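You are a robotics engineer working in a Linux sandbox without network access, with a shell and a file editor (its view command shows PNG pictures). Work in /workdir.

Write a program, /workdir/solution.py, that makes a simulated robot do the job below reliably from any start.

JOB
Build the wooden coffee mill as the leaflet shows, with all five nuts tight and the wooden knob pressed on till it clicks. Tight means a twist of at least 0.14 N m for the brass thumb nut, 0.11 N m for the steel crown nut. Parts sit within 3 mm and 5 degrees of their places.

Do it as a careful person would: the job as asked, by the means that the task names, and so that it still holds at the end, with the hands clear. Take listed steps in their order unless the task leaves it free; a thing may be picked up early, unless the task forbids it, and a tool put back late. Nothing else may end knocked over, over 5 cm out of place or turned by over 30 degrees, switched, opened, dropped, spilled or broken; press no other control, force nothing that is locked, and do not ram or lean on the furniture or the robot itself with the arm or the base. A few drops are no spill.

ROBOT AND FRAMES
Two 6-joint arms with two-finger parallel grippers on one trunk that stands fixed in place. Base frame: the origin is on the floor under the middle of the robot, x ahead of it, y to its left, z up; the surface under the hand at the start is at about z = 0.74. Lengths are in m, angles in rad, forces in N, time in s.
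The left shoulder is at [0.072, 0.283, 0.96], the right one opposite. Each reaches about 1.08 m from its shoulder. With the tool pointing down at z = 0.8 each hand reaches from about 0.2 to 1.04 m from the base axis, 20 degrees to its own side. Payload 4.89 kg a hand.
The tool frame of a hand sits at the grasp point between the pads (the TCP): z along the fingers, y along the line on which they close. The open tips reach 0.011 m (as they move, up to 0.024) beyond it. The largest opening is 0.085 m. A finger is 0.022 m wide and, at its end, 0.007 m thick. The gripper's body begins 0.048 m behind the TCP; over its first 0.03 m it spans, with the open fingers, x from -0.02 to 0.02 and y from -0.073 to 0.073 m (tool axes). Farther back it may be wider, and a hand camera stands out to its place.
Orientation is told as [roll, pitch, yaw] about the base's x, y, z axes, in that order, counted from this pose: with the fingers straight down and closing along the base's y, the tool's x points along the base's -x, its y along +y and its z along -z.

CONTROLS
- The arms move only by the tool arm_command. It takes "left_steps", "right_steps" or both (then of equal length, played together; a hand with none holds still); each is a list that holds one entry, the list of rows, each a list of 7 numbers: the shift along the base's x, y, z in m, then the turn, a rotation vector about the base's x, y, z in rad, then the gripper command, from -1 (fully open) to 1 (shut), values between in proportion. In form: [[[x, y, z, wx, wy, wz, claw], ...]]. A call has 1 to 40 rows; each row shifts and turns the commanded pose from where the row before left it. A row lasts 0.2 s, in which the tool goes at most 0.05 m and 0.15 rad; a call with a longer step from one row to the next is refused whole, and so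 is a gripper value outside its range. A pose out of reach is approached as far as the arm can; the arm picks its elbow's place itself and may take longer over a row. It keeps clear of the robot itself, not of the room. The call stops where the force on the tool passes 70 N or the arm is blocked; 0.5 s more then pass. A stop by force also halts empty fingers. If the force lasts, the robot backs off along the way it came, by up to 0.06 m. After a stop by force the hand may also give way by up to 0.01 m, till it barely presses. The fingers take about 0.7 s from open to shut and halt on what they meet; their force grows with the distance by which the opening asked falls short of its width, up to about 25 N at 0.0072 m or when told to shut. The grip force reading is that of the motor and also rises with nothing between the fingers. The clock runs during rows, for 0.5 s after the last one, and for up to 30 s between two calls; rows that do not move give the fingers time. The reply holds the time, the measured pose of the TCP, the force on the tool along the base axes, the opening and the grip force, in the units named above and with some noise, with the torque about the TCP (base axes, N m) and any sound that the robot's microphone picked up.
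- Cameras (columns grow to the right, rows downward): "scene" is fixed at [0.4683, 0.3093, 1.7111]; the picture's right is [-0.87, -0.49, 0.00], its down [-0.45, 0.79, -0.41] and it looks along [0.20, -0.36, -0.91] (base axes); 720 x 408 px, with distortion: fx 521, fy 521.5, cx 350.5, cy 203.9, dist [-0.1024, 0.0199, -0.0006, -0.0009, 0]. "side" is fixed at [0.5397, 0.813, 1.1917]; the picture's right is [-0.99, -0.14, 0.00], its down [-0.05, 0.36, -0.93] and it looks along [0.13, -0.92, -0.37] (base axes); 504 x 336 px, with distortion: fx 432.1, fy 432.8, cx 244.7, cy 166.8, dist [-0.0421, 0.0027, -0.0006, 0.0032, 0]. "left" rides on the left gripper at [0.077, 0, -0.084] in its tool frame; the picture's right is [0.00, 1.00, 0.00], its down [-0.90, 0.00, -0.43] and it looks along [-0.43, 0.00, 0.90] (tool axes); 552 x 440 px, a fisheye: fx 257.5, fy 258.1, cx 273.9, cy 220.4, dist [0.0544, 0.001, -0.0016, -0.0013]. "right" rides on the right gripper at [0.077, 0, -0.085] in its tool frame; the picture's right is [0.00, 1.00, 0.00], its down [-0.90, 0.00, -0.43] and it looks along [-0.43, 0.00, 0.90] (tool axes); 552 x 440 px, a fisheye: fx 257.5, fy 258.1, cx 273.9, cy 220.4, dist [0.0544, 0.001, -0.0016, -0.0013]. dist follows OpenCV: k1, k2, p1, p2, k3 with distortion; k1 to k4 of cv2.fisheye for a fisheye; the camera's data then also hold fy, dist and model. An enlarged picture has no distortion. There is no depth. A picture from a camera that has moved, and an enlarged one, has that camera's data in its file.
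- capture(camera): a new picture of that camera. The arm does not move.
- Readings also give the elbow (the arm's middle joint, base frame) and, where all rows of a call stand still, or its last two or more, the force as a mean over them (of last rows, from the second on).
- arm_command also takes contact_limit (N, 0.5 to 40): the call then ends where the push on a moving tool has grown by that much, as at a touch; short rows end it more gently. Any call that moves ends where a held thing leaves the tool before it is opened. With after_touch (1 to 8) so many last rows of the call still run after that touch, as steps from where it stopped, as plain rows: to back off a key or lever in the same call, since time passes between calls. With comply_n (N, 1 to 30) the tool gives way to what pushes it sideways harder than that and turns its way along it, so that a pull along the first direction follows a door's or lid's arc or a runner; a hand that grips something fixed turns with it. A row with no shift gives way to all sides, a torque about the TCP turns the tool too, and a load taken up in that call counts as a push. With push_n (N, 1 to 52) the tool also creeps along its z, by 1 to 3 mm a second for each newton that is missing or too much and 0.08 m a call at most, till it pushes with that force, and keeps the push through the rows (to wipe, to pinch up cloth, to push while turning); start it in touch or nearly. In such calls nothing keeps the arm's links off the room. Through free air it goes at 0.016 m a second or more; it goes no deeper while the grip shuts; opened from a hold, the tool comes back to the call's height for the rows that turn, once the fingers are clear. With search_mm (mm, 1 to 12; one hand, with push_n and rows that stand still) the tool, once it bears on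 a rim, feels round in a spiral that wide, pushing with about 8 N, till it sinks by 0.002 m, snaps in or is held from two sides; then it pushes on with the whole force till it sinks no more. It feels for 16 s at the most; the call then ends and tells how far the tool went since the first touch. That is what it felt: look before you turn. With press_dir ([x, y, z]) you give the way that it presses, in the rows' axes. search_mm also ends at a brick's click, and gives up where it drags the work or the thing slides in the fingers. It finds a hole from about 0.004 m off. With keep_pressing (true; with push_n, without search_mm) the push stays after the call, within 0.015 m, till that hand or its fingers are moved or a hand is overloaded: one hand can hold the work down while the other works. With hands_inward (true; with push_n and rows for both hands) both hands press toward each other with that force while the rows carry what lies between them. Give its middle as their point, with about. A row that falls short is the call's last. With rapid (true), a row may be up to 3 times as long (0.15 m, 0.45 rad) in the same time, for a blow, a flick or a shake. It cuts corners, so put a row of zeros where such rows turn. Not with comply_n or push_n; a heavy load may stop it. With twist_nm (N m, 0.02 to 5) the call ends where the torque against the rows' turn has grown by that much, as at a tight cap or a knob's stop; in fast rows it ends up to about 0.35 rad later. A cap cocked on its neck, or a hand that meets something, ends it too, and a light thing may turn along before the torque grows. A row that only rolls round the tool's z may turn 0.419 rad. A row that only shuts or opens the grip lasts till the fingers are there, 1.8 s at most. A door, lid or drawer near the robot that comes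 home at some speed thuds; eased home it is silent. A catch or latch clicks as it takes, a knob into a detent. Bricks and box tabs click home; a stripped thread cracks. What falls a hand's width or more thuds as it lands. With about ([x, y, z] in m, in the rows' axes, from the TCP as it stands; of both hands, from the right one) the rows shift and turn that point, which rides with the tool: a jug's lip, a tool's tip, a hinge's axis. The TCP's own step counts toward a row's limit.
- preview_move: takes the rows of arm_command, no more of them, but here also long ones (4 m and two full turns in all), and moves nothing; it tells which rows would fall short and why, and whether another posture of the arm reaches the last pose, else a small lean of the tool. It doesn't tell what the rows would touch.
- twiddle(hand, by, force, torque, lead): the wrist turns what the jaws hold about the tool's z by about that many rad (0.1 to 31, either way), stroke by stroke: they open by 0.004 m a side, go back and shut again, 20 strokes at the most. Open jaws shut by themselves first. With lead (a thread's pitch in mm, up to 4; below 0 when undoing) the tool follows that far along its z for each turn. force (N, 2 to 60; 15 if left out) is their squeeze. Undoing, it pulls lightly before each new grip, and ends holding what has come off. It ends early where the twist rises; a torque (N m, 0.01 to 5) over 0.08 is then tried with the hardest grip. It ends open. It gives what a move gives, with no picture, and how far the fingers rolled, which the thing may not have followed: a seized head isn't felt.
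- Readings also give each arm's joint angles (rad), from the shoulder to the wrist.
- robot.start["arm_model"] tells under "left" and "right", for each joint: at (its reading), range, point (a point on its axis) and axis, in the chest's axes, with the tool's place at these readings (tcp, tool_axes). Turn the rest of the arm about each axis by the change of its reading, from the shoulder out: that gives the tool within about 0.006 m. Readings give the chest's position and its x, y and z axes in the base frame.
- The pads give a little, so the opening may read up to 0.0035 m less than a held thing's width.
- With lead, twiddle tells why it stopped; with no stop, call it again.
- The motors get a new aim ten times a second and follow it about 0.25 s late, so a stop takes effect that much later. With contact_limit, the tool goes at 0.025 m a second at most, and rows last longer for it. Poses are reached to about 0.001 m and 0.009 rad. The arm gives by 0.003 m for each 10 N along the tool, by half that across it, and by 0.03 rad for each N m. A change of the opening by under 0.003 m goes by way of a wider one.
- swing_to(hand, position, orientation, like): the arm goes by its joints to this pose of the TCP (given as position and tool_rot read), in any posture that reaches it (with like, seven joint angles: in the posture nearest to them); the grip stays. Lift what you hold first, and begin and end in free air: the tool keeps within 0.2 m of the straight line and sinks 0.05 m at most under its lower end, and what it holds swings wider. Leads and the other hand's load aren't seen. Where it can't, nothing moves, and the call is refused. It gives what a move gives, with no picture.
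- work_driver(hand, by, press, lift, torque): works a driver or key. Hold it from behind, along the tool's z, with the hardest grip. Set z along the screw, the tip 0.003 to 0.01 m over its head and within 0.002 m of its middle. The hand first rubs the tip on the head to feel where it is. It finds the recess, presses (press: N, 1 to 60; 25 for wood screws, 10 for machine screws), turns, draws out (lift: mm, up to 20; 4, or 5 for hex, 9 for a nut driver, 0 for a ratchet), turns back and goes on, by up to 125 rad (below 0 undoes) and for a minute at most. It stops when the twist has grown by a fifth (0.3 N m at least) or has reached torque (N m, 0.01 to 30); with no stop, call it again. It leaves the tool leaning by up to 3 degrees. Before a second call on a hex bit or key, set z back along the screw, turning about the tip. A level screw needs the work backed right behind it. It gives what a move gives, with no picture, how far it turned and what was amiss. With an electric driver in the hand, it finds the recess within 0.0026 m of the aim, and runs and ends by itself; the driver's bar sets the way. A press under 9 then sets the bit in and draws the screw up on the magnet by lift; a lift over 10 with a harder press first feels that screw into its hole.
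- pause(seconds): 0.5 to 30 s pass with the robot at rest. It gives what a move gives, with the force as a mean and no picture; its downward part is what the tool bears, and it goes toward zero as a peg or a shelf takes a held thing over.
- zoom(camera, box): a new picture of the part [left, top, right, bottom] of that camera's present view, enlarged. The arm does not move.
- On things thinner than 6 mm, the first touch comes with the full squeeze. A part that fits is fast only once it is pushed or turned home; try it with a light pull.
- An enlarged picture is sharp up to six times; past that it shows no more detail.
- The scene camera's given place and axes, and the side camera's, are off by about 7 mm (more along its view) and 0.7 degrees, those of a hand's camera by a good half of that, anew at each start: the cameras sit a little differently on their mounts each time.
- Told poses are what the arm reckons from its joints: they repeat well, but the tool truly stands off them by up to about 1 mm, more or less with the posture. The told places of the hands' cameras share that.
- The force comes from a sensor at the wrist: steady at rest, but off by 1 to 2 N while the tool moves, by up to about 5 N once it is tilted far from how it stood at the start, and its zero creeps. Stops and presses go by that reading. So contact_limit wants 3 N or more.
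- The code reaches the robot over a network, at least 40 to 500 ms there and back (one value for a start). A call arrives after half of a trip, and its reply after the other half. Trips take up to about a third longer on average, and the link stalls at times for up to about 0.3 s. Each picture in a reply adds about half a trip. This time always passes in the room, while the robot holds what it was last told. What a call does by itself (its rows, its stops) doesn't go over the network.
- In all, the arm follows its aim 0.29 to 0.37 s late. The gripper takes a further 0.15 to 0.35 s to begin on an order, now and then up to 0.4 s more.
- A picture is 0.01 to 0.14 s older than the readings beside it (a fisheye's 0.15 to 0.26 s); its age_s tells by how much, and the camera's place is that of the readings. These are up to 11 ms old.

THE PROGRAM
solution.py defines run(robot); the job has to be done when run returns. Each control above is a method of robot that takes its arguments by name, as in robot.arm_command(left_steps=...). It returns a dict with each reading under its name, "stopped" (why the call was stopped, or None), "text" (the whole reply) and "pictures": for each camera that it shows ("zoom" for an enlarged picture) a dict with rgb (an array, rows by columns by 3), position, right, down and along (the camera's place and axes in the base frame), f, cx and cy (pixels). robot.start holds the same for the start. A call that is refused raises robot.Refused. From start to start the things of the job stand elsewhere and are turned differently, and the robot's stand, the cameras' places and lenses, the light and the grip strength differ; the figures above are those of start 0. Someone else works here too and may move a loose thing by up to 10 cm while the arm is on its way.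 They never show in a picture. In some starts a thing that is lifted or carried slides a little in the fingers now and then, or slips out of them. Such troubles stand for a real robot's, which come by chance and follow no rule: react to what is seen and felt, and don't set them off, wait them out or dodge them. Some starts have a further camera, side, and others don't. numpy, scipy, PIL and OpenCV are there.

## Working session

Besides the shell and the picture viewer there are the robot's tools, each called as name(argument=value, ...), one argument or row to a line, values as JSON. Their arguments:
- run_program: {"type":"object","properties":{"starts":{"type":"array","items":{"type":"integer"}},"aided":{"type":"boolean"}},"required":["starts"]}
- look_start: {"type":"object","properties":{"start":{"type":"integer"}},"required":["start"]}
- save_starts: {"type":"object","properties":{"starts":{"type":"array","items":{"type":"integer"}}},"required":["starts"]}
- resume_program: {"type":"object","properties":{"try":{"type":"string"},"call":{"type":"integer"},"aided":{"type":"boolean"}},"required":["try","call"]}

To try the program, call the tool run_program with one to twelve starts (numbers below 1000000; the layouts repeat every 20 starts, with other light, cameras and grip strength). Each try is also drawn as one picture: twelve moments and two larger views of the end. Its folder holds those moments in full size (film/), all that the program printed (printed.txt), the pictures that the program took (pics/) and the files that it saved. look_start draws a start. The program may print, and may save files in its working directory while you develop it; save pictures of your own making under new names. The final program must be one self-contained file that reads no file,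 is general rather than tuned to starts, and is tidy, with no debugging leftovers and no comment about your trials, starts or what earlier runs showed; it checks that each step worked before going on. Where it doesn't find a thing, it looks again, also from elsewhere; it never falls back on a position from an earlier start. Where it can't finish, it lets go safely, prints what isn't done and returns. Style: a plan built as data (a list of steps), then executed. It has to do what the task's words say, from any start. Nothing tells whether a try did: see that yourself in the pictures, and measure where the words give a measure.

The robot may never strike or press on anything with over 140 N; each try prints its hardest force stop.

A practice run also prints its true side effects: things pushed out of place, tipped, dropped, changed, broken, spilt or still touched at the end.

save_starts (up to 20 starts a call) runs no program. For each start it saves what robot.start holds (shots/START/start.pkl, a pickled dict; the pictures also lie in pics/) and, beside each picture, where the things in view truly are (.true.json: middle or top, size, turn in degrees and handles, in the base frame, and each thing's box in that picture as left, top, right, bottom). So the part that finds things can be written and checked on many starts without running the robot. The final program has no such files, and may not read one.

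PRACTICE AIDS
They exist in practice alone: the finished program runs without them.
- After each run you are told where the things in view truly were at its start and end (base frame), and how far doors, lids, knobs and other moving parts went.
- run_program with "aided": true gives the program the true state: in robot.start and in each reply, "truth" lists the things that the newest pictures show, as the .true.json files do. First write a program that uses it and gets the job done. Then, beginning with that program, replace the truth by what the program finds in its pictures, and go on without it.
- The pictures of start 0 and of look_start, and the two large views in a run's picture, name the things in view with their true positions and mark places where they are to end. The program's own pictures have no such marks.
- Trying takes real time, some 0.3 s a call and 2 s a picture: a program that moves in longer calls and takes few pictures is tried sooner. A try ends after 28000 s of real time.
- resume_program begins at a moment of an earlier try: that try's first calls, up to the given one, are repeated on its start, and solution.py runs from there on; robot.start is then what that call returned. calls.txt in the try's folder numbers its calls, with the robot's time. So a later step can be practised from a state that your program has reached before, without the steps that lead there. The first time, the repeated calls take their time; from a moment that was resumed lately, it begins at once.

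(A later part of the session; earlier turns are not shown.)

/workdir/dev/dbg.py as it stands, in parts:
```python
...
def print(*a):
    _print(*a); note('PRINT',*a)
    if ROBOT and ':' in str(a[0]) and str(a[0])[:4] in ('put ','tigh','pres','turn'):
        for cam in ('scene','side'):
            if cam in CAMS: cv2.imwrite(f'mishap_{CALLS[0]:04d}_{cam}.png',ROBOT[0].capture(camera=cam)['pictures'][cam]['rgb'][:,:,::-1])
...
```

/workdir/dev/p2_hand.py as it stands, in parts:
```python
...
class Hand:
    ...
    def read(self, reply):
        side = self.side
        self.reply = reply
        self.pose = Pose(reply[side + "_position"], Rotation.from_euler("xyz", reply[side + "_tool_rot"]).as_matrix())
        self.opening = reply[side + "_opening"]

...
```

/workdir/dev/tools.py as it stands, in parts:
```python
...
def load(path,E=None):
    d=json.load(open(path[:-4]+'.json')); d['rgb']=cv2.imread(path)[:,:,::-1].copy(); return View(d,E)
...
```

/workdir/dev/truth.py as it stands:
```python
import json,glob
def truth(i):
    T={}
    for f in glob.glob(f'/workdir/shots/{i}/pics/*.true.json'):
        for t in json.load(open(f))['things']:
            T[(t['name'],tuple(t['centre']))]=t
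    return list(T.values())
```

View /workdir/runs/037_start21/film.png

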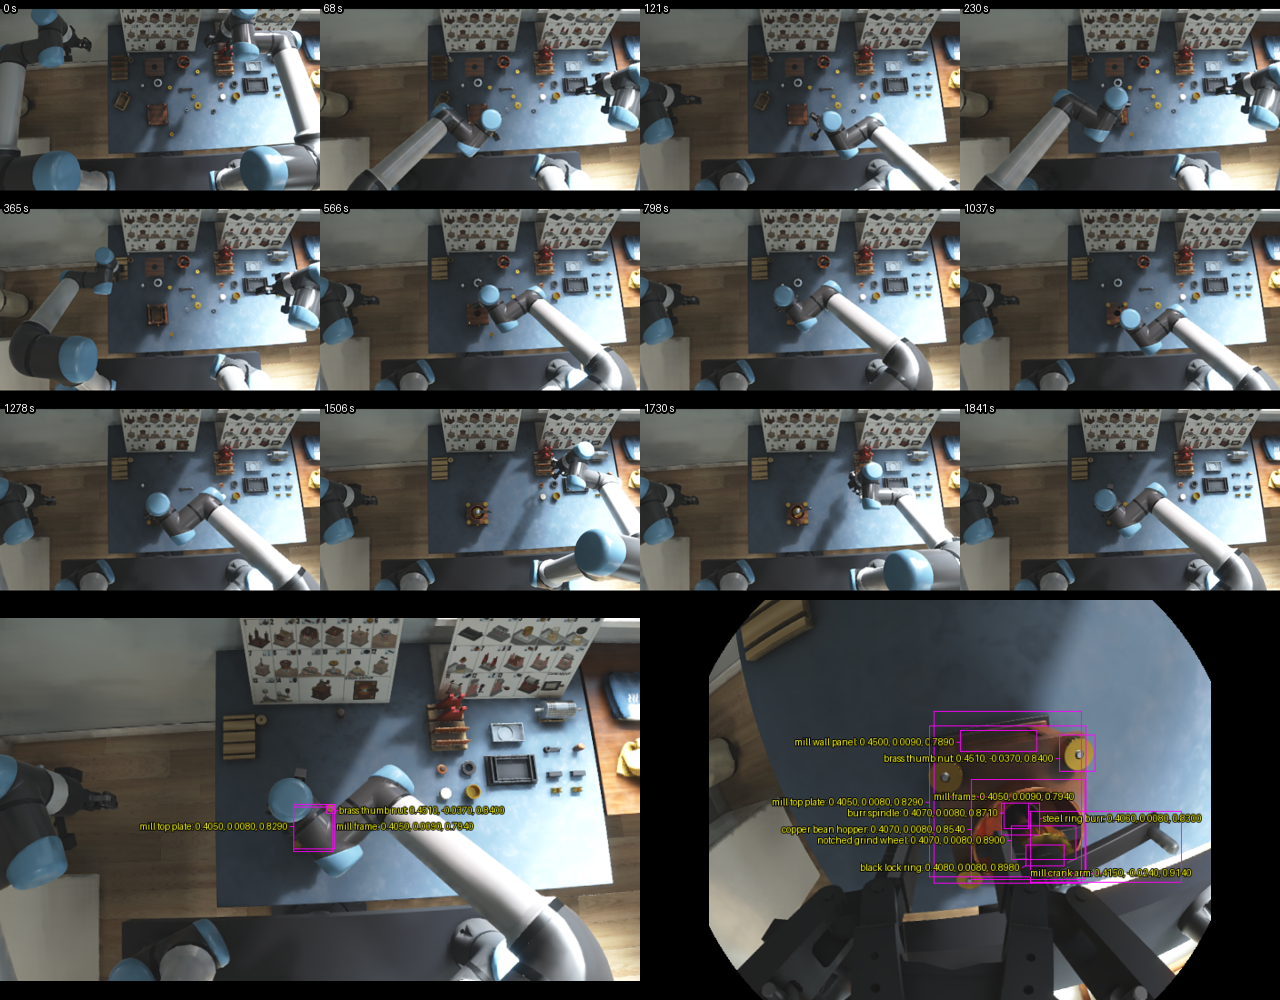

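```bash
cd /workdir; sed -n '/===== 28/,$p' runs/037_start21/log.txt | grep -v '  err' | grep -v 'cand \(rack\|top\|drawer\|hopper\|ring\|crank\|grind\|thumb nut \|spacer \|lock\|crown\)' | cut -c1-230 | grep -v '^#.*arm_command.*w=0.08\|^#.*w=0.0[0-9]* g=0.[0-9] *$' | head -120; grep 'cand knob' runs/037_start21/log.txt
```

```text
   ===== 28 press the knob on real 2083 06:07:16
   choose knob right w 0.0255 lean 0.00 crowd 0.0 rolls -0.59 -0.02 seat [ 0.405 -0.057  0.905] [0. 0. 1.]
   locate knob v662 score 0.28 at [ 0.5616 -0.385 ] yaw 0.0 moved [-4.4  0. ] 0.0
   PRINT press the knob on: the knob is not where it was seen
   cand mill 0.62(0.405,0.009,0) 0.29(0.430,-0.032,2) 0.23(0.355,0.010,88)
   cand knob 0.45(0.360,0.096,0) 0.43(0.747,-0.087,0) 0.33(0.473,0.096,0)
   choose knob right w 0.0255 lean 0.00 crowd 2.2 rolls -1.87 -0.02 seat [ 0.405 -0.056  0.905] [0. 0. 1.]
   locate knob v688 score 0.02 at [0.3488 0.0969] yaw 0.0 moved [-11.2   0.9] 0.0
   PRINT press the knob on: the knob is not where it was seen
   cand mill 0.72(0.404,0.008,0) 0.30(0.406,0.065,89) 0.23(0.313,0.010,0)
   cand knob 0.40(0.361,-0.060,0) 0.28(0.491,-0.386,0) 0.28(0.747,-0.087,0)
   cand knob* 0.59(0.562,-0.380,114) 0.46(0.360,-0.057,114) 0.44(0.465,-0.062,-168)
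   cand knob 0.28(0.378,0.045,0) 0.27(0.360,0.031,0) 0.26(0.422,0.055,0)
   cand knob* 0.60(0.358,-0.014,-97) 0.57(0.429,0.054,178) 0.57(0.396,0.054,7)
   locate knob* v714 score 0.50 at [ 0.3598 -0.0042] yaw -105.0 moved [1.7 9.4] -8.3
   locate knob* v716 score 0.51 at [ 0.3601 -0.0028] yaw -105.2 moved [0.4 1.4] -0.2
   locate knob* v718 score 0.51 at [ 0.5634 -0.382 ] yaw -22.5 moved [ 1.4 -2. ] -136.3
   locate knob* v721 score 0.50 at [0.4321 0.0527] yaw 168.1 moved [ 3.5 -1.2] -9.8
   locate knob* v723 score 0.49 at [0.398 0.053] yaw 11.8 moved [ 2.5 -1. ] 4.7
   choose knob* left w 0.0255 lean 0.00 crowd 17.0 rolls -1.15 -0.14 seat [0.473 0.151 0.752] [ 0.81 -0.47  0.35]
   locate knob* v725 score 0.50 at [ 0.3603 -0.0023] yaw -109.8 moved [0.2 0.5] -4.6
   choose knob* left w 0.0255 lean 0.00 crowd 17.0 rolls -1.24 -0.14 seat [0.473 0.151 0.752] [ 0.81 -0.47  0.35]
   preview every row is in reach
   preview every row is in reach
#730 s28 t=1642.2 (5.2s) arm_command left {'contact_limit': 4} p=[0.3632, 0.0037, 0.9162] r=[0.001, 0.003, -1.915] F=[-0.7, 1.2, 2.4] T=[-0.15, -0.06, 0.01] w=0.0397 g=0.0 STOP stopped in row 12 (left hand): touch 
   PRINT press the knob on: the fingers came down on something
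   cand mill 0.60(0.405,0.009,0) 0.27(0.404,-0.037,2) 0.21(0.404,0.056,0)
   cand knob 0.35(0.747,-0.087,0) 0.30(0.473,0.097,0) 0.27(0.359,0.097,0)
   cand knob* 0.59(0.562,-0.383,128) 0.55(0.746,-0.087,149) 0.43(0.360,0.108,85)
   cand knob 0.34(0.359,0.005,0) 0.22(0.392,-0.045,0) 0.19(0.359,0.025,0)
   cand knob* 0.58(0.394,-0.040,0) 0.56(0.353,-0.016,7) 0.53(0.356,0.016,-90)
   locate knob* v756 score 0.51 at [ 0.5638 -0.3821] yaw 138.7 moved [1.8 0.9] 10.6
   locate knob* v758 score 0.53 at [ 0.3779 -0.0371] yaw -11.7 moved [-15.7   2.5] -11.7
   locate knob* v760 score 0.50 at [ 0.3634 -0.0369] yaw -13.1 moved [-14.5   0.2] -1.4
   locate knob* v762 score 0.49 at [ 0.3573 -0.0152] yaw -3.6 moved [4.3 0.3] -10.8
   locate knob* v765 score 0.51 at [0.3601 0.0001] yaw -106.3 moved [  4.  -15.8] -16.7
   locate knob* v767 score 0.49 at [ 0.3603 -0.0023] yaw -104.2 moved [ 0.3 -2.5] 2.1
   choose knob* right w 0.0255 lean 0.00 crowd 1.6 rolls 2.62 0.71 seat [ 0.495 -0.297  0.752] [0.47 0.81 0.35]
   locate knob* v770 score 0.52 at [ 0.5642 -0.3822] yaw 127.5 moved [ 0.4 -0.2] -11.2
   choose knob* right w 0.0255 lean 0.00 crowd 0.5 rolls 2.43 0.71 seat [ 0.495 -0.297  0.752] [0.47 0.81 0.35]
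   preview every row is in reach
   preview every row is in reach
#778 s28 t=1741.7 (1.0s) arm_command right  p=[0.568, -0.3868, 0.7678] r=[0.005, 0.002, 2.225] F=[0.12, -0.11, -0.68] T=[0.01, 0.02, 0.02] w=0.0294 g=32.7  
   PRINT press the knob on: the fingers did not close on the knob
   cand mill 0.70(0.405,0.007,0) 0.30(0.405,0.069,89) 0.24(0.358,0.009,89)
   cand knob 0.40(0.361,-0.060,0) 0.32(0.747,-0.087,0) 0.27(0.490,-0.386,0)
   cand knob* 0.46(0.360,-0.057,114) 0.43(0.746,-0.084,100) 0.39(0.972,-0.161,-33)
   cand knob 0.29(0.361,0.029,0) 0.27(0.383,0.047,0) 0.26(0.418,0.055,0)
   cand knob* 0.56(0.398,0.053,7) 0.56(0.429,0.053,171) 0.56(0.356,-0.015,-139)
   locate knob* v806 score 0.48 at [0.3923 0.053 ] yaw 12.9 moved [-5.2  0.1] 5.8
   locate knob* v808 score 0.49 at [0.3956 0.0533] yaw 11.6 moved [3.2 0.3] -1.4
   locate knob* v810 score 0.51 at [0.4318 0.053 ] yaw 168.0 moved [2.7 0.1] -2.8
   locate knob* v813 score 0.50 at [ 0.3667 -0.0143] yaw -39.9 moved [11.2  0.3] 99.5
   locate knob* v815 score 0.49 at [ 0.3661 -0.0143] yaw -54.5 moved [-0.6 -0. ] -14.6
   locate knob* v817 score 0.29 at [ 0.3535 -0.0436] yaw -179.8 moved [-6.  13.9] 66.3
   choose knob* right w 0.0255 lean 0.00 crowd 17.0 rolls 2.26 0.12 seat [ 0.509 -0.119  0.752] [0.81 0.47 0.35]
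   locate knob* v819 score 0.50 at [0.4183 0.0518] yaw 170.1 moved [-13.4  -1.2] 2.1
   locate knob* v821 score 0.50 at [0.4201 0.0531] yaw 168.8 moved [1.8 1.3] -1.2
   choose knob* right w 0.0255 lean 0.00 crowd 17.0 rolls 2.26 0.12 seat [ 0.509 -0.119  0.752] [0.81 0.47 0.35]
   preview every row is in reach
   preview every row is in reach
#826 s28 t=1840.7 (3.8s) arm_command right {'contact_limit': 4} p=[0.4269, 0.0519, 0.9115] r=[-0.004, -0.002, 2.943] F=[-0.1, 0.0, -0.4] T=[-0.03, 0.0, 0.02] w=0.039 g=0.2 STOP stopped in row 13 (right hand): touch 
   PRINT press the knob on: the fingers came down on something
   PRINT FAILED 28 press the knob on
   PRINT drawer:l0.1 panel:l0.1 panel:l0.0 panel:l0.2 rail:l-0.2 plate:l0.1 nut:r-0.3 (38.2) nut:r0.1 (38.4) nut:r17.5! nut:r-1.6 (38.8) nut:r-0.1 (39.1) burr:r-0.3 spindle:l-0.3 hopper:r-0.1 spacer:r0.0 wheel:r0.0 ring:r0.1 crank
   PRINT real 2440 s, calls 828, sim 1807.6 06:13:12
   cand knob 0.30(0.564,-0.385,0) 0.27(0.498,-0.383,0) 0.25(0.745,-0.087,0)
   cand knob 0.34(0.566,-0.385,0) 0.28(0.747,-0.087,0) 0.27(0.500,-0.383,0)
   cand knob 0.45(0.360,0.096,0) 0.43(0.747,-0.087,0) 0.33(0.473,0.096,0)
   cand knob 0.40(0.361,-0.060,0) 0.28(0.491,-0.386,0) 0.28(0.747,-0.087,0)
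   cand knob* 0.59(0.562,-0.380,114) 0.46(0.360,-0.057,114) 0.44(0.465,-0.062,-168)
   cand knob 0.28(0.378,0.045,0) 0.27(0.360,0.031,0) 0.26(0.422,0.055,0)
   cand knob* 0.60(0.358,-0.014,-97) 0.57(0.429,0.054,178) 0.57(0.396,0.054,7)
   cand knob 0.35(0.747,-0.087,0) 0.30(0.473,0.097,0) 0.27(0.359,0.097,0)
   cand knob* 0.59(0.562,-0.383,128) 0.55(0.746,-0.087,149) 0.43(0.360,0.108,85)
   cand knob 0.34(0.359,0.005,0) 0.22(0.392,-0.045,0) 0.19(0.359,0.025,0)
   cand knob* 0.58(0.394,-0.040,0) 0.56(0.353,-0.016,7) 0.53(0.356,0.016,-90)
   cand knob 0.40(0.361,-0.060,0) 0.32(0.747,-0.087,0) 0.27(0.490,-0.386,0)
   cand knob* 0.46(0.360,-0.057,114) 0.43(0.746,-0.084,100) 0.39(0.972,-0.161,-33)
   cand knob 0.29(0.361,0.029,0) 0.27(0.383,0.047,0) 0.26(0.418,0.055,0)
   cand knob* 0.56(0.398,0.053,7) 0.56(0.429,0.053,171) 0.56(0.356,-0.015,-139)
```

```bash
cd /workdir; cat dev/sh.py dev/tools.py; ls runs/037_start21/*.png; ls runs/037_start21/v0*.pkl | head -12; grep 'locate knob\|cand knob' runs/0{2,3}*/log.txt | cut -c1-170 | grep -v 037_ | head -70
```

```text
exec(open('/workdir/dev/tools.py').read())
run=sys.argv[1]; cols=int(sys.argv[2]); size=int(sys.argv[3]); ns=[int(a) for a in sys.argv[4:]]
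vs=[lv(p) for p in sorted(glob.glob(f'/workdir/runs/{run}*/v*.pkl')) if not ns or int(os.path.basename(p)[1:-4]) in ns]
def g(v):
    im=v.rgb[::-1,::-1].astype(float); im=255*(im/max(120,np.percentile(im,99.5)))**0.8
    return cv2.resize(np.clip(im,0,255).astype(np.uint8),(size,size),interpolation=cv2.INTER_AREA)
sheet('/workdir/my/m.png',[g(v) for v in vs],cols,[f"{v.n} {v.d['tag']}" for v in vs])
import pickle,sys,json,glob,os
exec(''.join(open(f).read() for f in sorted(glob.glob('/workdir/dev/p[0-9]_*.py'))))
exec(open('/workdir/dev/truth.py').read())
np.set_printoptions(precision=4,suppress=True,linewidth=160)
def mount(x): return Pose(x[:3],rot_vec(x[3:6]))
def load(path,E=None):
    d=json.load(open(path[:-4]+'.json')); d['rgb']=cv2.imread(path)[:,:,::-1].copy(); return View(d,E)
def rect(v,pose,half,res,ex=(1,0,0),ey=(0,1,0),grid=0.005,gain=1.0):
    hx,hy=(half,half) if np.isscalar(half) else half
    xs=np.arange(-hx,hx,res); ys=np.arange(hy,-hy,-res)
    X,Y=np.meshgrid(xs,ys); P=pose(X[...,None]*np.array(ex)+Y[...,None]*np.array(ey))
    im=np.clip(sample(v.rgb,v.project(P))*float(gain),0,255).astype(np.uint8).copy()
    if grid:
        for g in np.arange(-int(hx/grid),int(hx/grid)+1):
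            for h in np.arange(-int(hy/grid),int(hy/grid)+1):
                cv2.circle(im,(int(round((g*grid+hx)/res)),int(round((hy-h*grid)/res))),1,(255,0,0) if g==0 or h==0 else (0,255,0),-1)
    return im
def draw(v,O,im=None,col=(0,255,0),gain=1.0):
    im=np.clip(v.rgb*float(gain),0,255).astype(np.uint8) if im is None else im
    for u in v.project(O.points):
        if 0<=u[0]<im.shape[1]-1 and 0<=u[1]<im.shape[0]-1: im[int(round(u[1])),int(round(u[0]))]=col; im[int(round(u[1])),int(round(u[0]))+1 if u[0]<im.shape[1]-2 else 0]=col
    return im
def sheet(path,ims,cols,labels=None):
    h=max(i.shape[0] for i in ims); w=max(i.shape[1] for i in ims); rows=-(-len(ims)//cols)
    M=np.zeros((rows*h,cols*w,3),np.uint8)
    for k,i in enumerate(ims):
        i=np.ascontiguousarray(i).copy()
        if labels: cv2.putText(i,str(labels[k]),(3,13),0,0.45,(255,255,0),1)
        M[k//cols*h:k//cols*h+i.shape[0],k%cols*w:k%cols*w+i.shape[1]]=i
    cv2.imwrite(path,M[:,:,::-1])
def tri(obs):
    def res(x): return np.concatenate([(v.project(x)-np.array(uv))/v.scale(x) for v,uv in obs])
    s=least_squares(res,[0.7,0,0.78]); return s.x,np.abs(s.fun).max()
def onz(v,uv,z):
    d=v.camera.R@np.r_[(np.array(uv)-v.centre)/v.f,1]; return v.camera.p+d*(z-v.camera.p[2])/d[2]
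def lv(path,mnt=None):
    d=pickle.load(open(path,'rb')); v=View(dict(rgb=cv2.imdecode(d['jpg'],1),f=d['f'],cx=d['cx'],cy=d['cy']),Pose(d['hp'],d['hR']),mnt[d['side']] if mnt else Pose(d['mp'],d['mR'])); v.d=d; v.n=int(os.path.basename(path)[1:-4]); return v
def lvs(run,mnt=None): return [lv(p,mnt) for p in sorted(glob.glob(f'/workdir/runs/{run}*/v*.pkl'))]

def survey_views(i): return [lv(p) for p in sorted(glob.glob(f'/workdir/runs/0*_start{i}/v*.pkl')) if p.split('/')[3][:3] in('008','009','010')]
def mosaic(views,area=(0.28,1.12,-0.52,0.40),step=0.002,z=TABLE):
    xs=np.arange(area[1],area[0],-step); ys=np.arange(area[3],area[2],-step)
    P=np.dstack([*np.meshgrid(xs,ys,indexing='ij'),np.full((len(xs),len(ys)),z)])
    out=np.zeros((*P.shape[:2],3)); W=np.full(P.shape[:2],1e-9)
    for v in views:
        uv=v.project(P); r,c=v.rgb.shape[:2]
        w=np.clip(np.minimum(np.minimum(uv[...,0],c-1-uv[...,0]),np.minimum(uv[...,1],r-1-uv[...,1])),0,None)**6
        out+=sample(cv2.GaussianBlur(v.rgb,(0,0),1),uv)*w[...,None]; W+=w
    return np.clip(out/W[...,None],0,255).astype(np.uint8)
_sv=survey_views
def survey_views(i):
    vs=_sv(i)
    for side in ('left','right'):
        own=[v for v in vs if v.d['side']==side]; m=np.median([v.table_warmth for v in own])
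        for v in own: v.table_warmth=min(v.table_warmth,m+0.02)
    return vs
runs/037_start21/film.png
runs/037_start21/mishap_0662_scene.png
runs/037_start21/mishap_0663_side.png
runs/037_start21/mishap_0688_scene.png
runs/037_start21/mishap_0689_side.png
runs/037_start21/mishap_0730_scene.png
runs/037_start21/mishap_0731_side.png
runs/037_start21/mishap_0779_scene.png
runs/037_start21/mishap_0780_side.png
runs/037_start21/mishap_0826_scene.png
runs/037_start21/mishap_0827_side.png
runs/037_start21/v0003.pkl
runs/037_start21/v0005.pkl
runs/037_start21/v0007.pkl
runs/037_start21/v0010.pkl
runs/037_start21/v0012.pkl
runs/037_start21/v0014.pkl
runs/037_start21/v0016.pkl
runs/037_start21/v0018.pkl
runs/037_start21/v0020.pkl
runs/037_start21/v0023.pkl
runs/037_start21/v0025.pkl
runs/037_start21/v0027.pkl
runs/021_start29/log.txt:   cand knob 0.78(0.597,-0.159,0) 0.70(0.607,-0.286,0) 0.56(1.015,-0.387,0)
runs/021_start29/log.txt:   cand knob 0.79(0.602,-0.156,0) 0.70(0.611,-0.286,0) 0.54(1.018,-0.384,0)
runs/022_start35/log.txt:   cand knob 0.76(0.535,-0.335,0) 0.76(0.658,-0.377,0) 0.55(1.026,-0.463,0)
runs/022_start35/log.txt:   cand knob 0.75(0.536,-0.340,0) 0.74(0.660,-0.383,0) 0.52(1.031,-0.472,0)
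runs/023_start22/log.txt:   cand knob 0.43(0.600,-0.222,0) 0.36(0.541,-0.343,0) 0.20(0.863,-0.456,0)
runs/023_start22/log.txt:   cand knob 0.42(0.597,-0.217,0) 0.36(0.545,-0.334,0) 0.21(0.612,-0.334,0)
runs/024_start23/log.txt:   cand knob 0.27(0.999,0.011,0) 0.27(0.563,-0.479,0) 0.27(0.486,-0.487,0)
runs/024_start23/log.txt:   cand knob 0.50(0.439,-0.089,0) 0.28(0.567,-0.478,0) 0.28(0.997,0.010,0)
runs/024_start23/log.txt:   locate knob v622 score 0.68 at [ 0.4388 -0.0896] yaw 0.0 moved [-0.2 -0.6] 0.0
runs/024_start23/log.txt:   locate knob on the crank v644 score 0.55 at [ 0.5704 -0.0177] yaw 26.8 moved [-0.3  1.2] 0.0
runs/024_start23/log.txt:   locate knob on the crank v655 score 0.50 at [ 0.5689 -0.1523] yaw -148.3 moved [-0.  -2.2] 0.0
runs/025_start32/log.txt:   cand knob 0.38(0.663,-0.378,0) 0.38(0.468,0.090,0) 0.25(0.911,-0.497,0)
runs/025_start32/log.txt:   cand knob 0.40(0.465,0.086,0) 0.37(0.660,-0.382,0) 0.25(0.909,-0.500,0)
runs/025_start32/log.txt:   cand knob 0.43(0.465,0.086,0) 0.35(0.659,-0.386,0) 0.26(0.594,-0.382,0)
runs/025_start32/log.txt:   cand knob 0.30(0.658,-0.379,0) 0.30(0.601,0.156,0) 0.28(0.626,0.198,0)
runs/026_start23/log.txt:   cand knob 0.49(0.438,-0.089,0) 0.28(0.999,0.010,0) 0.27(0.562,-0.478,0)
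runs/026_start23/log.txt:   cand knob 0.52(0.439,-0.090,0) 0.29(0.997,0.007,0) 0.27(0.487,-0.486,0)
runs/026_start23/log.txt:   locate knob v317 score 0.67 at [ 0.439  -0.0895] yaw 0.0 moved [-0.   0.5] 0.0
runs/026_start23/log.txt:   cand knob 0.50(0.483,-0.101,0) 0.31(0.564,-0.483,0) 0.24(0.489,-0.488,0)
runs/027_start23/log.txt:   cand knob 0.52(0.484,-0.101,0) 0.32(0.564,-0.483,0) 0.28(0.490,-0.488,0)
runs/027_start23/log.txt:   cand knob 0.52(0.483,-0.102,0) 0.31(0.286,0.229,0) 0.29(0.484,-0.483,0)
runs/027_start23/log.txt:   cand knob 0.51(0.484,-0.101,0) 0.30(0.490,-0.488,0) 0.23(1.025,0.057,0)
runs/027_start23/log.txt:   cand knob 0.51(0.483,-0.102,0) 0.34(0.286,0.229,0) 0.28(0.484,-0.483,0)
runs/027_start23/log.txt:   cand knob 0.50(0.484,-0.101,0) 0.21(0.487,-0.489,0) 0.21(1.003,-0.257,0)
runs/029_start23/log.txt:   cand knob 0.51(0.483,-0.101,0) 0.27(0.487,-0.488,0) 0.25(1.024,0.057,0)
runs/029_start23/log.txt:   cand knob 0.50(0.484,-0.101,0) 0.32(0.286,0.229,0) 0.29(0.483,-0.484,0)
runs/029_start23/log.txt:   cand knob 0.49(0.483,-0.100,0) 0.27(0.490,-0.488,0) 0.23(1.024,0.057,0)
runs/029_start23/log.txt:   cand knob 0.48(0.483,-0.102,0) 0.32(0.286,0.229,0) 0.30(0.821,0.229,0)
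runs/029_start23/log.txt:   cand knob 0.50(0.483,-0.101,0) 0.28(0.564,-0.483,0) 0.26(0.487,-0.488,0)
runs/029_start23/log.txt:   cand knob 0.54(0.483,-0.102,0) 0.32(0.286,0.229,0) 0.26(0.895,-0.132,0)
runs/029_start23/log.txt:   cand knob 0.49(0.483,-0.100,0) 0.30(0.490,-0.488,0) 0.30(0.563,-0.483,0)
runs/029_start23/log.txt:   cand knob 0.50(0.483,-0.102,0) 0.33(0.286,0.229,0) 0.27(0.895,-0.134,0)
runs/029_start23/log.txt:   cand knob 0.49(0.484,-0.101,0) 0.26(1.025,0.056,0) 0.25(0.489,-0.488,0)
runs/029_start23/log.txt:   cand knob 0.48(0.484,-0.101,0) 0.32(0.286,0.229,0) 0.27(0.822,0.228,0)
runs/029_start23/log.txt:   cand knob 0.49(0.483,-0.101,0) 0.29(0.562,-0.482,0) 0.26(0.487,-0.488,0)
runs/029_start23/log.txt:   cand knob 0.51(0.484,-0.102,0) 0.32(0.287,0.229,0) 0.27(0.896,-0.133,0)
runs/029_start23/log.txt:   cand knob 0.52(0.484,-0.101,0) 0.29(0.489,-0.488,0) 0.25(1.024,0.057,0)
runs/029_start23/log.txt:   cand knob 0.53(0.484,-0.102,0) 0.31(0.286,0.229,0) 0.29(0.899,-0.132,0)
runs/029_start23/log.txt:   cand knob 0.48(0.483,-0.101,0) 0.24(0.488,-0.489,0) 0.22(1.031,0.057,0)
runs/029_start23/log.txt:   cand knob 0.52(0.483,-0.102,0) 0.33(0.286,0.229,0) 0.30(0.902,-0.133,0)
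runs/029_start23/log.txt:   cand knob 0.50(0.483,-0.101,0) 0.31(0.489,-0.488,0) 0.29(0.564,-0.483,0)
runs/029_start23/log.txt:   cand knob 0.50(0.482,-0.101,0) 0.32(0.483,-0.483,0) 0.31(0.286,0.229,0)
runs/029_start23/log.txt:   cand knob 0.51(0.483,-0.101,0) 0.30(0.564,-0.483,0) 0.23(0.855,0.192,0)
runs/029_start23/log.txt:   cand knob 0.52(0.483,-0.102,0) 0.31(0.484,-0.484,0) 0.31(0.286,0.229,0)
runs/029_start23/log.txt:   cand knob 0.48(0.483,-0.101,0) 0.30(0.564,-0.483,0) 0.25(0.489,-0.488,0)
runs/029_start23/log.txt:   cand knob 0.55(0.484,-0.102,0) 0.34(0.286,0.229,0) 0.26(0.902,-0.133,0)
runs/029_start23/log.txt:   cand knob 0.52(0.483,-0.101,0) 0.27(0.563,-0.483,0) 0.23(0.490,-0.488,0)
runs/029_start23/log.txt:   cand knob 0.53(0.483,-0.102,0) 0.32(0.286,0.229,0) 0.31(0.484,-0.484,0)
runs/029_start23/log.txt:   cand knob 0.51(0.483,-0.101,0) 0.30(0.487,-0.488,0) 0.30(0.564,-0.483,0)
runs/029_start23/log.txt:   cand knob 0.53(0.484,-0.102,0) 0.32(0.287,0.229,0) 0.26(0.901,-0.132,0)
runs/029_start23/log.txt:   cand knob 0.31(0.562,-0.483,0) 0.24(0.582,0.011,0) 0.24(0.490,-0.488,0)
runs/029_start23/log.txt:   cand knob 0.32(0.285,0.228,0) 0.29(0.902,-0.133,0) 0.25(0.564,-0.478,0)
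runs/029_start23/log.txt:   cand knob 0.30(0.564,-0.483,0) 0.27(1.031,0.056,0) 0.24(0.490,-0.488,0)
runs/029_start23/log.txt:   cand knob 0.34(0.286,0.229,0) 0.30(0.908,-0.130,0) 0.24(0.823,0.229,0)
runs/029_start23/log.txt:   cand knob 0.48(0.483,-0.101,0) 0.29(0.489,-0.488,0) 0.23(0.580,0.010,0)
runs/030_start23/log.txt:   cand knob 0.54(0.483,-0.101,0) 0.28(0.486,-0.489,0) 0.25(1.024,0.057,0)
runs/030_start23/log.txt:   cand knob 0.49(0.484,-0.102,0) 0.33(0.286,0.229,0) 0.30(0.484,-0.484,0)
runs/030_start23/log.txt:   cand knob 0.52(0.483,-0.101,0) 0.31(0.564,-0.483,0) 0.25(1.026,0.057,0)
runs/031_start23/log.txt:   cand knob 0.51(0.484,-0.101,0) 0.29(0.563,-0.483,0) 0.28(0.489,-0.488,0)
runs/031_start23/log.txt:   cand knob 0.51(0.483,-0.102,0) 0.32(0.286,0.230,0) 0.28(0.485,-0.484,0)
runs/031_start23/log.txt:   cand knob 0.51(0.483,-0.101,0) 0.33(0.564,-0.483,0) 0.29(0.487,-0.489,0)
runs/031_start23/log.txt:   cand knob 0.54(0.483,-0.102,0) 0.34(0.286,0.229,0) 0.27(0.896,-0.132,0)
runs/032_start20/log.txt:   cand knob 0.38(0.642,-0.387,0) 0.32(0.707,-0.382,0) 0.24(0.744,0.130,0)
runs/032_start20/log.txt:   cand knob 0.39(0.743,0.129,0) 0.37(0.643,-0.388,0) 0.31(0.708,-0.383,0)
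runs/032_start20/log.txt:   cand knob 0.41(0.743,0.129,0) 0.39(0.787,0.099,0) 0.38(0.696,0.097,0)
runs/032_start20/log.txt:   cand knob 0.47(0.789,-0.056,0) 0.40(0.639,-0.387,0) 0.37(0.699,-0.058,0)
runs/032_start20/log.txt:   cand knob 0.42(0.743,0.129,0) 0.40(0.696,0.097,0) 0.40(0.786,0.100,0)
runs/033_start24/log.txt:   cand knob 0.55(0.520,-0.333,0) 0.37(0.590,-0.441,0) 0.25(0.666,-0.436,0)
runs/033_start24/log.txt:   cand knob 0.56(0.519,-0.329,0) 0.36(0.589,-0.437,0) 0.29(0.660,-0.431,0)
runs/033_start24/log.txt:   cand knob 0.56(0.519,-0.329,0) 0.34(0.658,-0.434,0) 0.34(0.590,-0.439,0)
```

```bash
cd /workdir; python3 dev/sh.py 037 3 520 3 5 7 10 12 14 16 18 20
```

```text
(no output)
```

View /workdir/my/m.png

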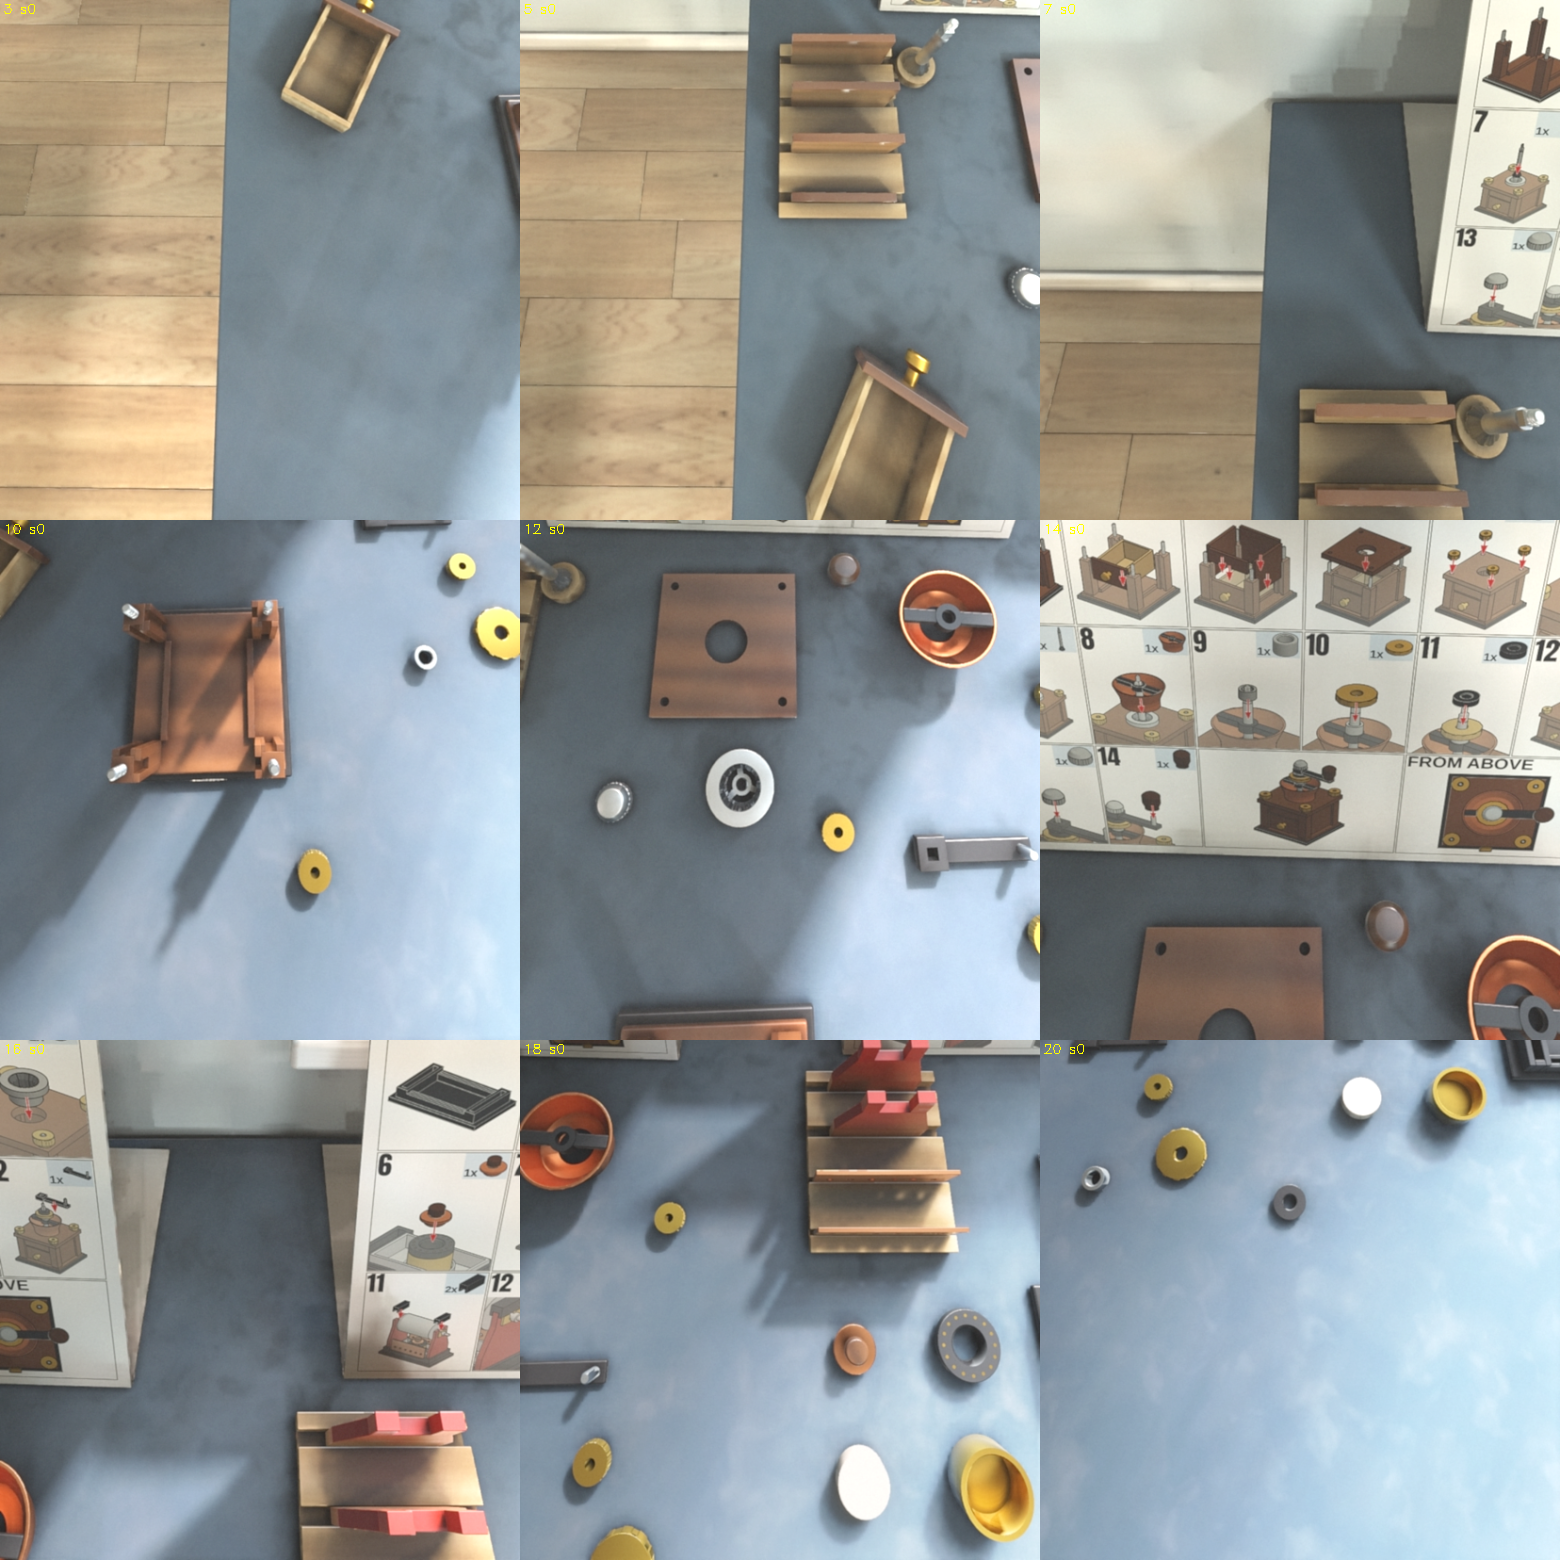

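```bash
cd /workdir; grep -h 'locate [a-z ]*\* ' runs/0{2,3}*/log.txt | grep -v 'panel\|rail' | cut -c1-110 | sed -n 1,60p; cat dev/truth.py | cut -c1-250; cat dev/t_survey.py; ls runs
```

```text
   locate thumb nut* v1246 score 0.71 at [ 0.4683 -0.1405] yaw -165.2 moved [0.8 1. ] 3.1
   locate thumb nut* v1252 score 0.69 at [ 0.4681 -0.1407] yaw -165.1 moved [-0.2 -0.2] 0.2
   locate thumb nut* v1265 score 0.39 at [ 0.5553 -0.484 ] yaw 146.3 moved [-2.2 -2. ] -25.2
   locate thumb nut* v1267 score 0.33 at [ 0.7591 -0.4613] yaw -88.7 moved [-2.4  4.2] -88.7
   locate thumb nut* v1271 score 0.38 at [ 0.5548 -0.4848] yaw 155.0 moved [-2.7 -2.8] -16.5
   locate thumb nut* v1295 score 0.71 at [ 0.4687 -0.1412] yaw -165.5 moved [1.2 0.3] -7.3
   locate thumb nut* v1300 score 0.70 at [ 0.4682 -0.1417] yaw -165.3 moved [-0.4 -0.5] 0.2
   locate thumb nut* v1328 score 0.70 at [ 0.4687 -0.1409] yaw -165.5 moved [1.2 0.6] -7.3
   locate thumb nut* v1332 score 0.70 at [ 0.4683 -0.1413] yaw -165.2 moved [-0.4 -0.4] 0.4
   locate thumb nut* v1347 score 0.17 at [0.9854 0.0042] yaw -78.0 moved [-2.6  7.7] -71.2
   locate thumb nut* v1379 score 0.70 at [ 0.4686 -0.1411] yaw -165.5 moved [1.1 0.4] -7.3
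   locate thumb nut* v1382 score 0.35 at [0.8597 0.1346] yaw 79.8 moved [ 5.2 -5.9] 177.5
   locate thumb nut* v1399 score 0.70 at [ 0.4681 -0.1416] yaw -165.1 moved [-0.6 -0.5] 0.4
   locate thumb nut* v1430 score 0.32 at [0.6335 0.0346] yaw 106.1 moved [-5.   0.6] 86.0
   locate thumb nut* v1435 score 0.25 at [ 0.6337 -0.4588] yaw 78.0 moved [4.2 2.2] 165.6
   locate thumb nut* v1437 score 0.40 at [ 0.5597 -0.4891] yaw -166.0 moved [ -2.3 -13.1] 83.0
   locate thumb nut* v1439 score 0.38 at [ 0.5599 -0.4867] yaw 154.2 moved [0.2 2.4] -39.7
   locate thumb nut* v1466 score 0.29 at [0.5604 0.0608] yaw 21.9 moved [-0.1 -3.2] -89.1
   locate thumb nut* v1469 score 0.10 at [ 0.621  -0.1419] yaw 94.1 moved [-2.5 14.6] 171.6
   locate thumb nut* v1497 score 0.35 at [ 0.7638 -0.4651] yaw -1.9 moved [2.3 0.4] -1.9
   locate thumb nut* v1499 score 0.39 at [ 0.5586 -0.4881] yaw 176.7 moved [-1.9 -1.6] 85.9
   locate thumb nut* v1527 score 0.34 at [ 0.5208 -0.1366] yaw -157.6 moved [-0.7 13.9] 111.6
   locate thumb nut* v1530 score 0.14 at [ 0.9788 -0.0753] yaw -177.2 moved [-9.2  7.7] -177.2
   locate spindle* v1626 score 0.69 at [0.7834 0.1238] yaw -110.4 moved [-0.6 -0.2] -0.8
   locate spindle* v1632 score 0.69 at [0.7837 0.1234] yaw -110.5 moved [ 0.2 -0.3] -0.1
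   locate spindle* v1665 score 0.52 at [ 0.862  -0.3229] yaw 6.4 moved [ 4.5 12.1] 16.8
   locate spindle* v1667 score 0.53 at [ 0.8526 -0.3247] yaw 174.9 moved [-9.4 -1.8] 168.4
   locate spindle* v1669 score 0.45 at [ 0.9221 -0.3208] yaw -179.1 moved [22.6 21.7] -168.7
   locate spindle* v1671 score 0.45 at [ 0.9009 -0.3312] yaw 174.4 moved [-21.2 -10.4] -6.5
   locate spindle* v1673 score 0.31 at [ 0.9509 -0.3303] yaw 0.3 moved [-7.1 22.7] 10.7
   locate spindle* v1702 score 0.50 at [ 0.9702 -0.2717] yaw -89.1 moved [16.7 15.3] -103.2
   locate spindle* v1704 score 0.52 at [ 0.9927 -0.2892] yaw 90.9 moved [ 22.5 -17.5] -180.0
   locate spindle* v1706 score 0.52 at [ 0.8409 -0.3278] yaw 168.7 moved [-18.1 -16.8] 156.9
   locate spindle* v1708 score 0.51 at [ 0.8539 -0.3189] yaw 179.3 moved [13.1  8.9] 10.6
   locate spindle* v1710 score 0.52 at [ 0.8094 -0.2805] yaw -87.8 moved [ 4.4 -5.5] -177.6
   locate spindle* v1712 score 0.52 at [ 0.8088 -0.2881] yaw -86.9 moved [-0.7 -7.6] 0.9
   locate spindle* v1723 score 0.56 at [ 0.8087 -0.2725] yaw -87.0 moved [-0.1 15.6] -0.1
   locate spindle* v1725 score 0.52 at [ 0.8087 -0.2633] yaw -87.0 moved [0.1 9.3] 0.1
   locate knob* v714 score 0.50 at [ 0.3598 -0.0042] yaw -105.0 moved [1.7 9.4] -8.3
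   locate knob* v716 score 0.51 at [ 0.3601 -0.0028] yaw -105.2 moved [0.4 1.4] -0.2
   locate knob* v718 score 0.51 at [ 0.5634 -0.382 ] yaw -22.5 moved [ 1.4 -2. ] -136.3
   locate knob* v721 score 0.50 at [0.4321 0.0527] yaw 168.1 moved [ 3.5 -1.2] -9.8
   locate knob* v723 score 0.49 at [0.398 0.053] yaw 11.8 moved [ 2.5 -1. ] 4.7
   locate knob* v725 score 0.50 at [ 0.3603 -0.0023] yaw -109.8 moved [0.2 0.5] -4.6
   locate knob* v756 score 0.51 at [ 0.5638 -0.3821] yaw 138.7 moved [1.8 0.9] 10.6
   locate knob* v758 score 0.53 at [ 0.3779 -0.0371] yaw -11.7 moved [-15.7   2.5] -11.7
   locate knob* v760 score 0.50 at [ 0.3634 -0.0369] yaw -13.1 moved [-14.5   0.2] -1.4
   locate knob* v762 score 0.49 at [ 0.3573 -0.0152] yaw -3.6 moved [4.3 0.3] -10.8
   locate knob* v765 score 0.51 at [0.3601 0.0001] yaw -106.3 moved [  4.  -15.8] -16.7
   locate knob* v767 score 0.49 at [ 0.3603 -0.0023] yaw -104.2 moved [ 0.3 -2.5] 2.1
   locate knob* v770 score 0.52 at [ 0.5642 -0.3822] yaw 127.5 moved [ 0.4 -0.2] -11.2
   locate knob* v806 score 0.48 at [0.3923 0.053 ] yaw 12.9 moved [-5.2  0.1] 5.8
   locate knob* v808 score 0.49 at [0.3956 0.0533] yaw 11.6 moved [3.2 0.3] -1.4
   locate knob* v810 score 0.51 at [0.4318 0.053 ] yaw 168.0 moved [2.7 0.1] -2.8
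   locate knob* v813 score 0.50 at [ 0.3667 -0.0143] yaw -39.9 moved [11.2  0.3] 99.5
   locate knob* v815 score 0.49 at [ 0.3661 -0.0143] yaw -54.5 moved [-0.6 -0. ] -14.6
   locate knob* v817 score 0.29 at [ 0.3535 -0.0436] yaw -179.8 moved [-6.  13.9] 66.3
   locate knob* v819 score 0.50 at [0.4183 0.0518] yaw 170.1 moved [-13.4  -1.2] 2.1
   locate knob* v821 score 0.50 at [0.4201 0.0531] yaw 168.8 moved [1.8 1.3] -1.2
import json,glob
def truth(i):
    T={}
    for f in glob.glob(f'/workdir/shots/{i}/pics/*.true.json'):
        for t in json.load(open(f))['things']:
            T[(t['name'],tuple(t['centre']))]=t
    return list(T.values())
def square(x,y,hx,hy,z=TABLE): return [(x+a*hx,y+b*hy,z) for a in (-1,0,1) for b in (-1,0,1)]
def run(robot):
    L,R=Hand(robot,'left'),Hand(robot,'right')
    R.move(Pose.level([R.pose.p[0],R.pose.p[1],1.09]),Pose.level([0.52,-0.33,1.09]))
    L.move(Pose.level([L.pose.p[0],L.pose.p[1],1.09]))
    rows=[(0.45,0,0.45),(0.66,0,0.68),(0.72,-0.25,0.90)]
    for H,y,rr in ((L,0.21,rows),(R,-0.33,rows),(R,-0.06,rows[::-1])):
        if H is R and y==-0.33: L.move(Pose.level([0.5,0.42,1.09]))
        for cx,pitch,x in rr:
            H.move(H.camera_at([cx,y,1.17],0,pitch))
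            H.look(square(x,y,0.14,0.15))
002_start0
003_start0
004_start0
005_start0
006_start0
007_start0
008_start0
008_start10
008_start8
009_start1
009_start11
009_start12
009_start13
009_start14
009_start2
009_start3
009_start4
009_start5
009_start6
009_start7
009_start9
010_start15
010_start16
010_start17
010_start18
010_start19
011_start0
012_start0
013_start0
014_start0
015_start0
016_start0
017_start0
018_start0
019_start0
020_start0
021_start29
022_start35
023_start22
024_start23
025_start32
026_start23
027_start23
028_start23
029_start23
030_start23
031_start23
032_start20
033_start24
034_start24
035_start24
036_start36
037_start21
```

```bash
cd /workdir; cat > /tmp/k1.py <<'E'
exec(open('/workdir/dev/tools.py').read())
sets={}
for i in range(20):
    L,_=pickle.load(open(f'/workdir/my/stock{i}.pkl','rb'))
    print(i,[ (n,np.round(p[:2],3).tolist()) for n,p,y in L if n in('knob','crown nut')])
E
python3 /tmp/k1.py; ls runs/009_start1 runs/021_start29 | head -40; grep -h 'locate knob v\|locate crown nut v\|locate spacer v\|locate lock ring v\|locate ring burr v\|locate grind wheel v\|locate crank v\|locate hopper v' runs/0{2,3}*/log.txt | awk '{n=$2; for(i=3;i<=NF;i++){ if($i=="score"){s[n]=s[n]" "$(i+1)} } } END {for(k in s) print k, s[k]}'
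```

```text
0 [('crown nut', [0.675, -0.12]), ('knob', [0.708, -0.381])]
1 [('crown nut', [0.577, 0.087]), ('knob', [0.75, -0.091])]
2 [('crown nut', [0.486, -0.006]), ('knob', [0.596, -0.215])]
3 [('crown nut', [0.475, -0.247]), ('knob', [0.436, -0.092])]
4 [('crown nut', [0.449, 0.002]), ('knob', [0.517, -0.333])]
5 [('crown nut', [0.593, -0.186]), ('knob', [0.536, -0.273])]
6 [('crown nut', [0.418, 0.043]), ('knob', [0.589, -0.135])]
7 [('crown nut', [0.467, -0.211]), ('knob', [0.617, -0.388])]
8 [('crown nut', [0.522, -0.066]), ('knob', [0.614, -0.284])]
9 [('crown nut', [0.578, -0.05]), ('knob', [0.603, -0.157])]
10 [('crown nut', [0.52, -0.223]), ('knob', [0.391, -0.14])]
11 [('crown nut', [0.494, 0.028]), ('knob', [0.537, -0.256])]
12 [('crown nut', [0.813, -0.093]), ('knob', [0.656, -0.381])]
13 [('crown nut', [0.594, -0.065]), ('knob', [0.475, -0.096])]
14 [('crown nut', [0.541, -0.204]), ('knob', [0.757, -0.256])]
15 [('crown nut', [0.569, -0.068]), ('knob', [0.534, -0.34])]
16 [('crown nut', [0.575, 0.046]), ('knob', [0.707, -0.332])]
17 [('crown nut', [0.578, -0.341]), ('knob', [0.633, -0.125])]
18 [('crown nut', [0.557, -0.228]), ('knob', [0.569, -0.36])]
19 [('crown nut', [0.365, 0.104]), ('knob', [0.629, -0.077])]
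runs/009_start1:
calls.txt
film
film.png
pics
printed.txt
solution.py
v001.pkl
v002.pkl
v003.pkl
v004.pkl
v005.pkl
v006.pkl
v007.pkl
v008.pkl
v009.pkl

runs/021_start29:
calls.txt
film
film.png
log.txt
pics
printed.txt
solution.py
state_0020_s1.pkl
state_0039_s2.pkl
state_0058_s3.pkl
state_0058_s4.pkl
v0003.pkl
v0005.pkl
v0007.pkl
v0010.pkl
v0012.pkl
v0014.pkl
v0016.pkl
v0018.pkl
v0020.pkl
v0023.pkl
v0025.pkl
crown  0.75 0.75 0.68 0.71 0.67
lock  0.83 0.85 0.81 0.81 0.84
spacer  0.85 0.86 0.84 0.84 0.80
hopper  0.84 0.84 0.88 0.89 0.88 0.89 0.89 0.90 0.91
grind  0.84 0.84 0.90 0.83 0.83
ring  0.92 0.92 0.90 0.90 0.93 0.90 0.93 0.96 0.93 0.91
knob  0.68 0.67 0.62 0.28 0.02
crank  0.74 0.75 0.76 0.68 0.82
```

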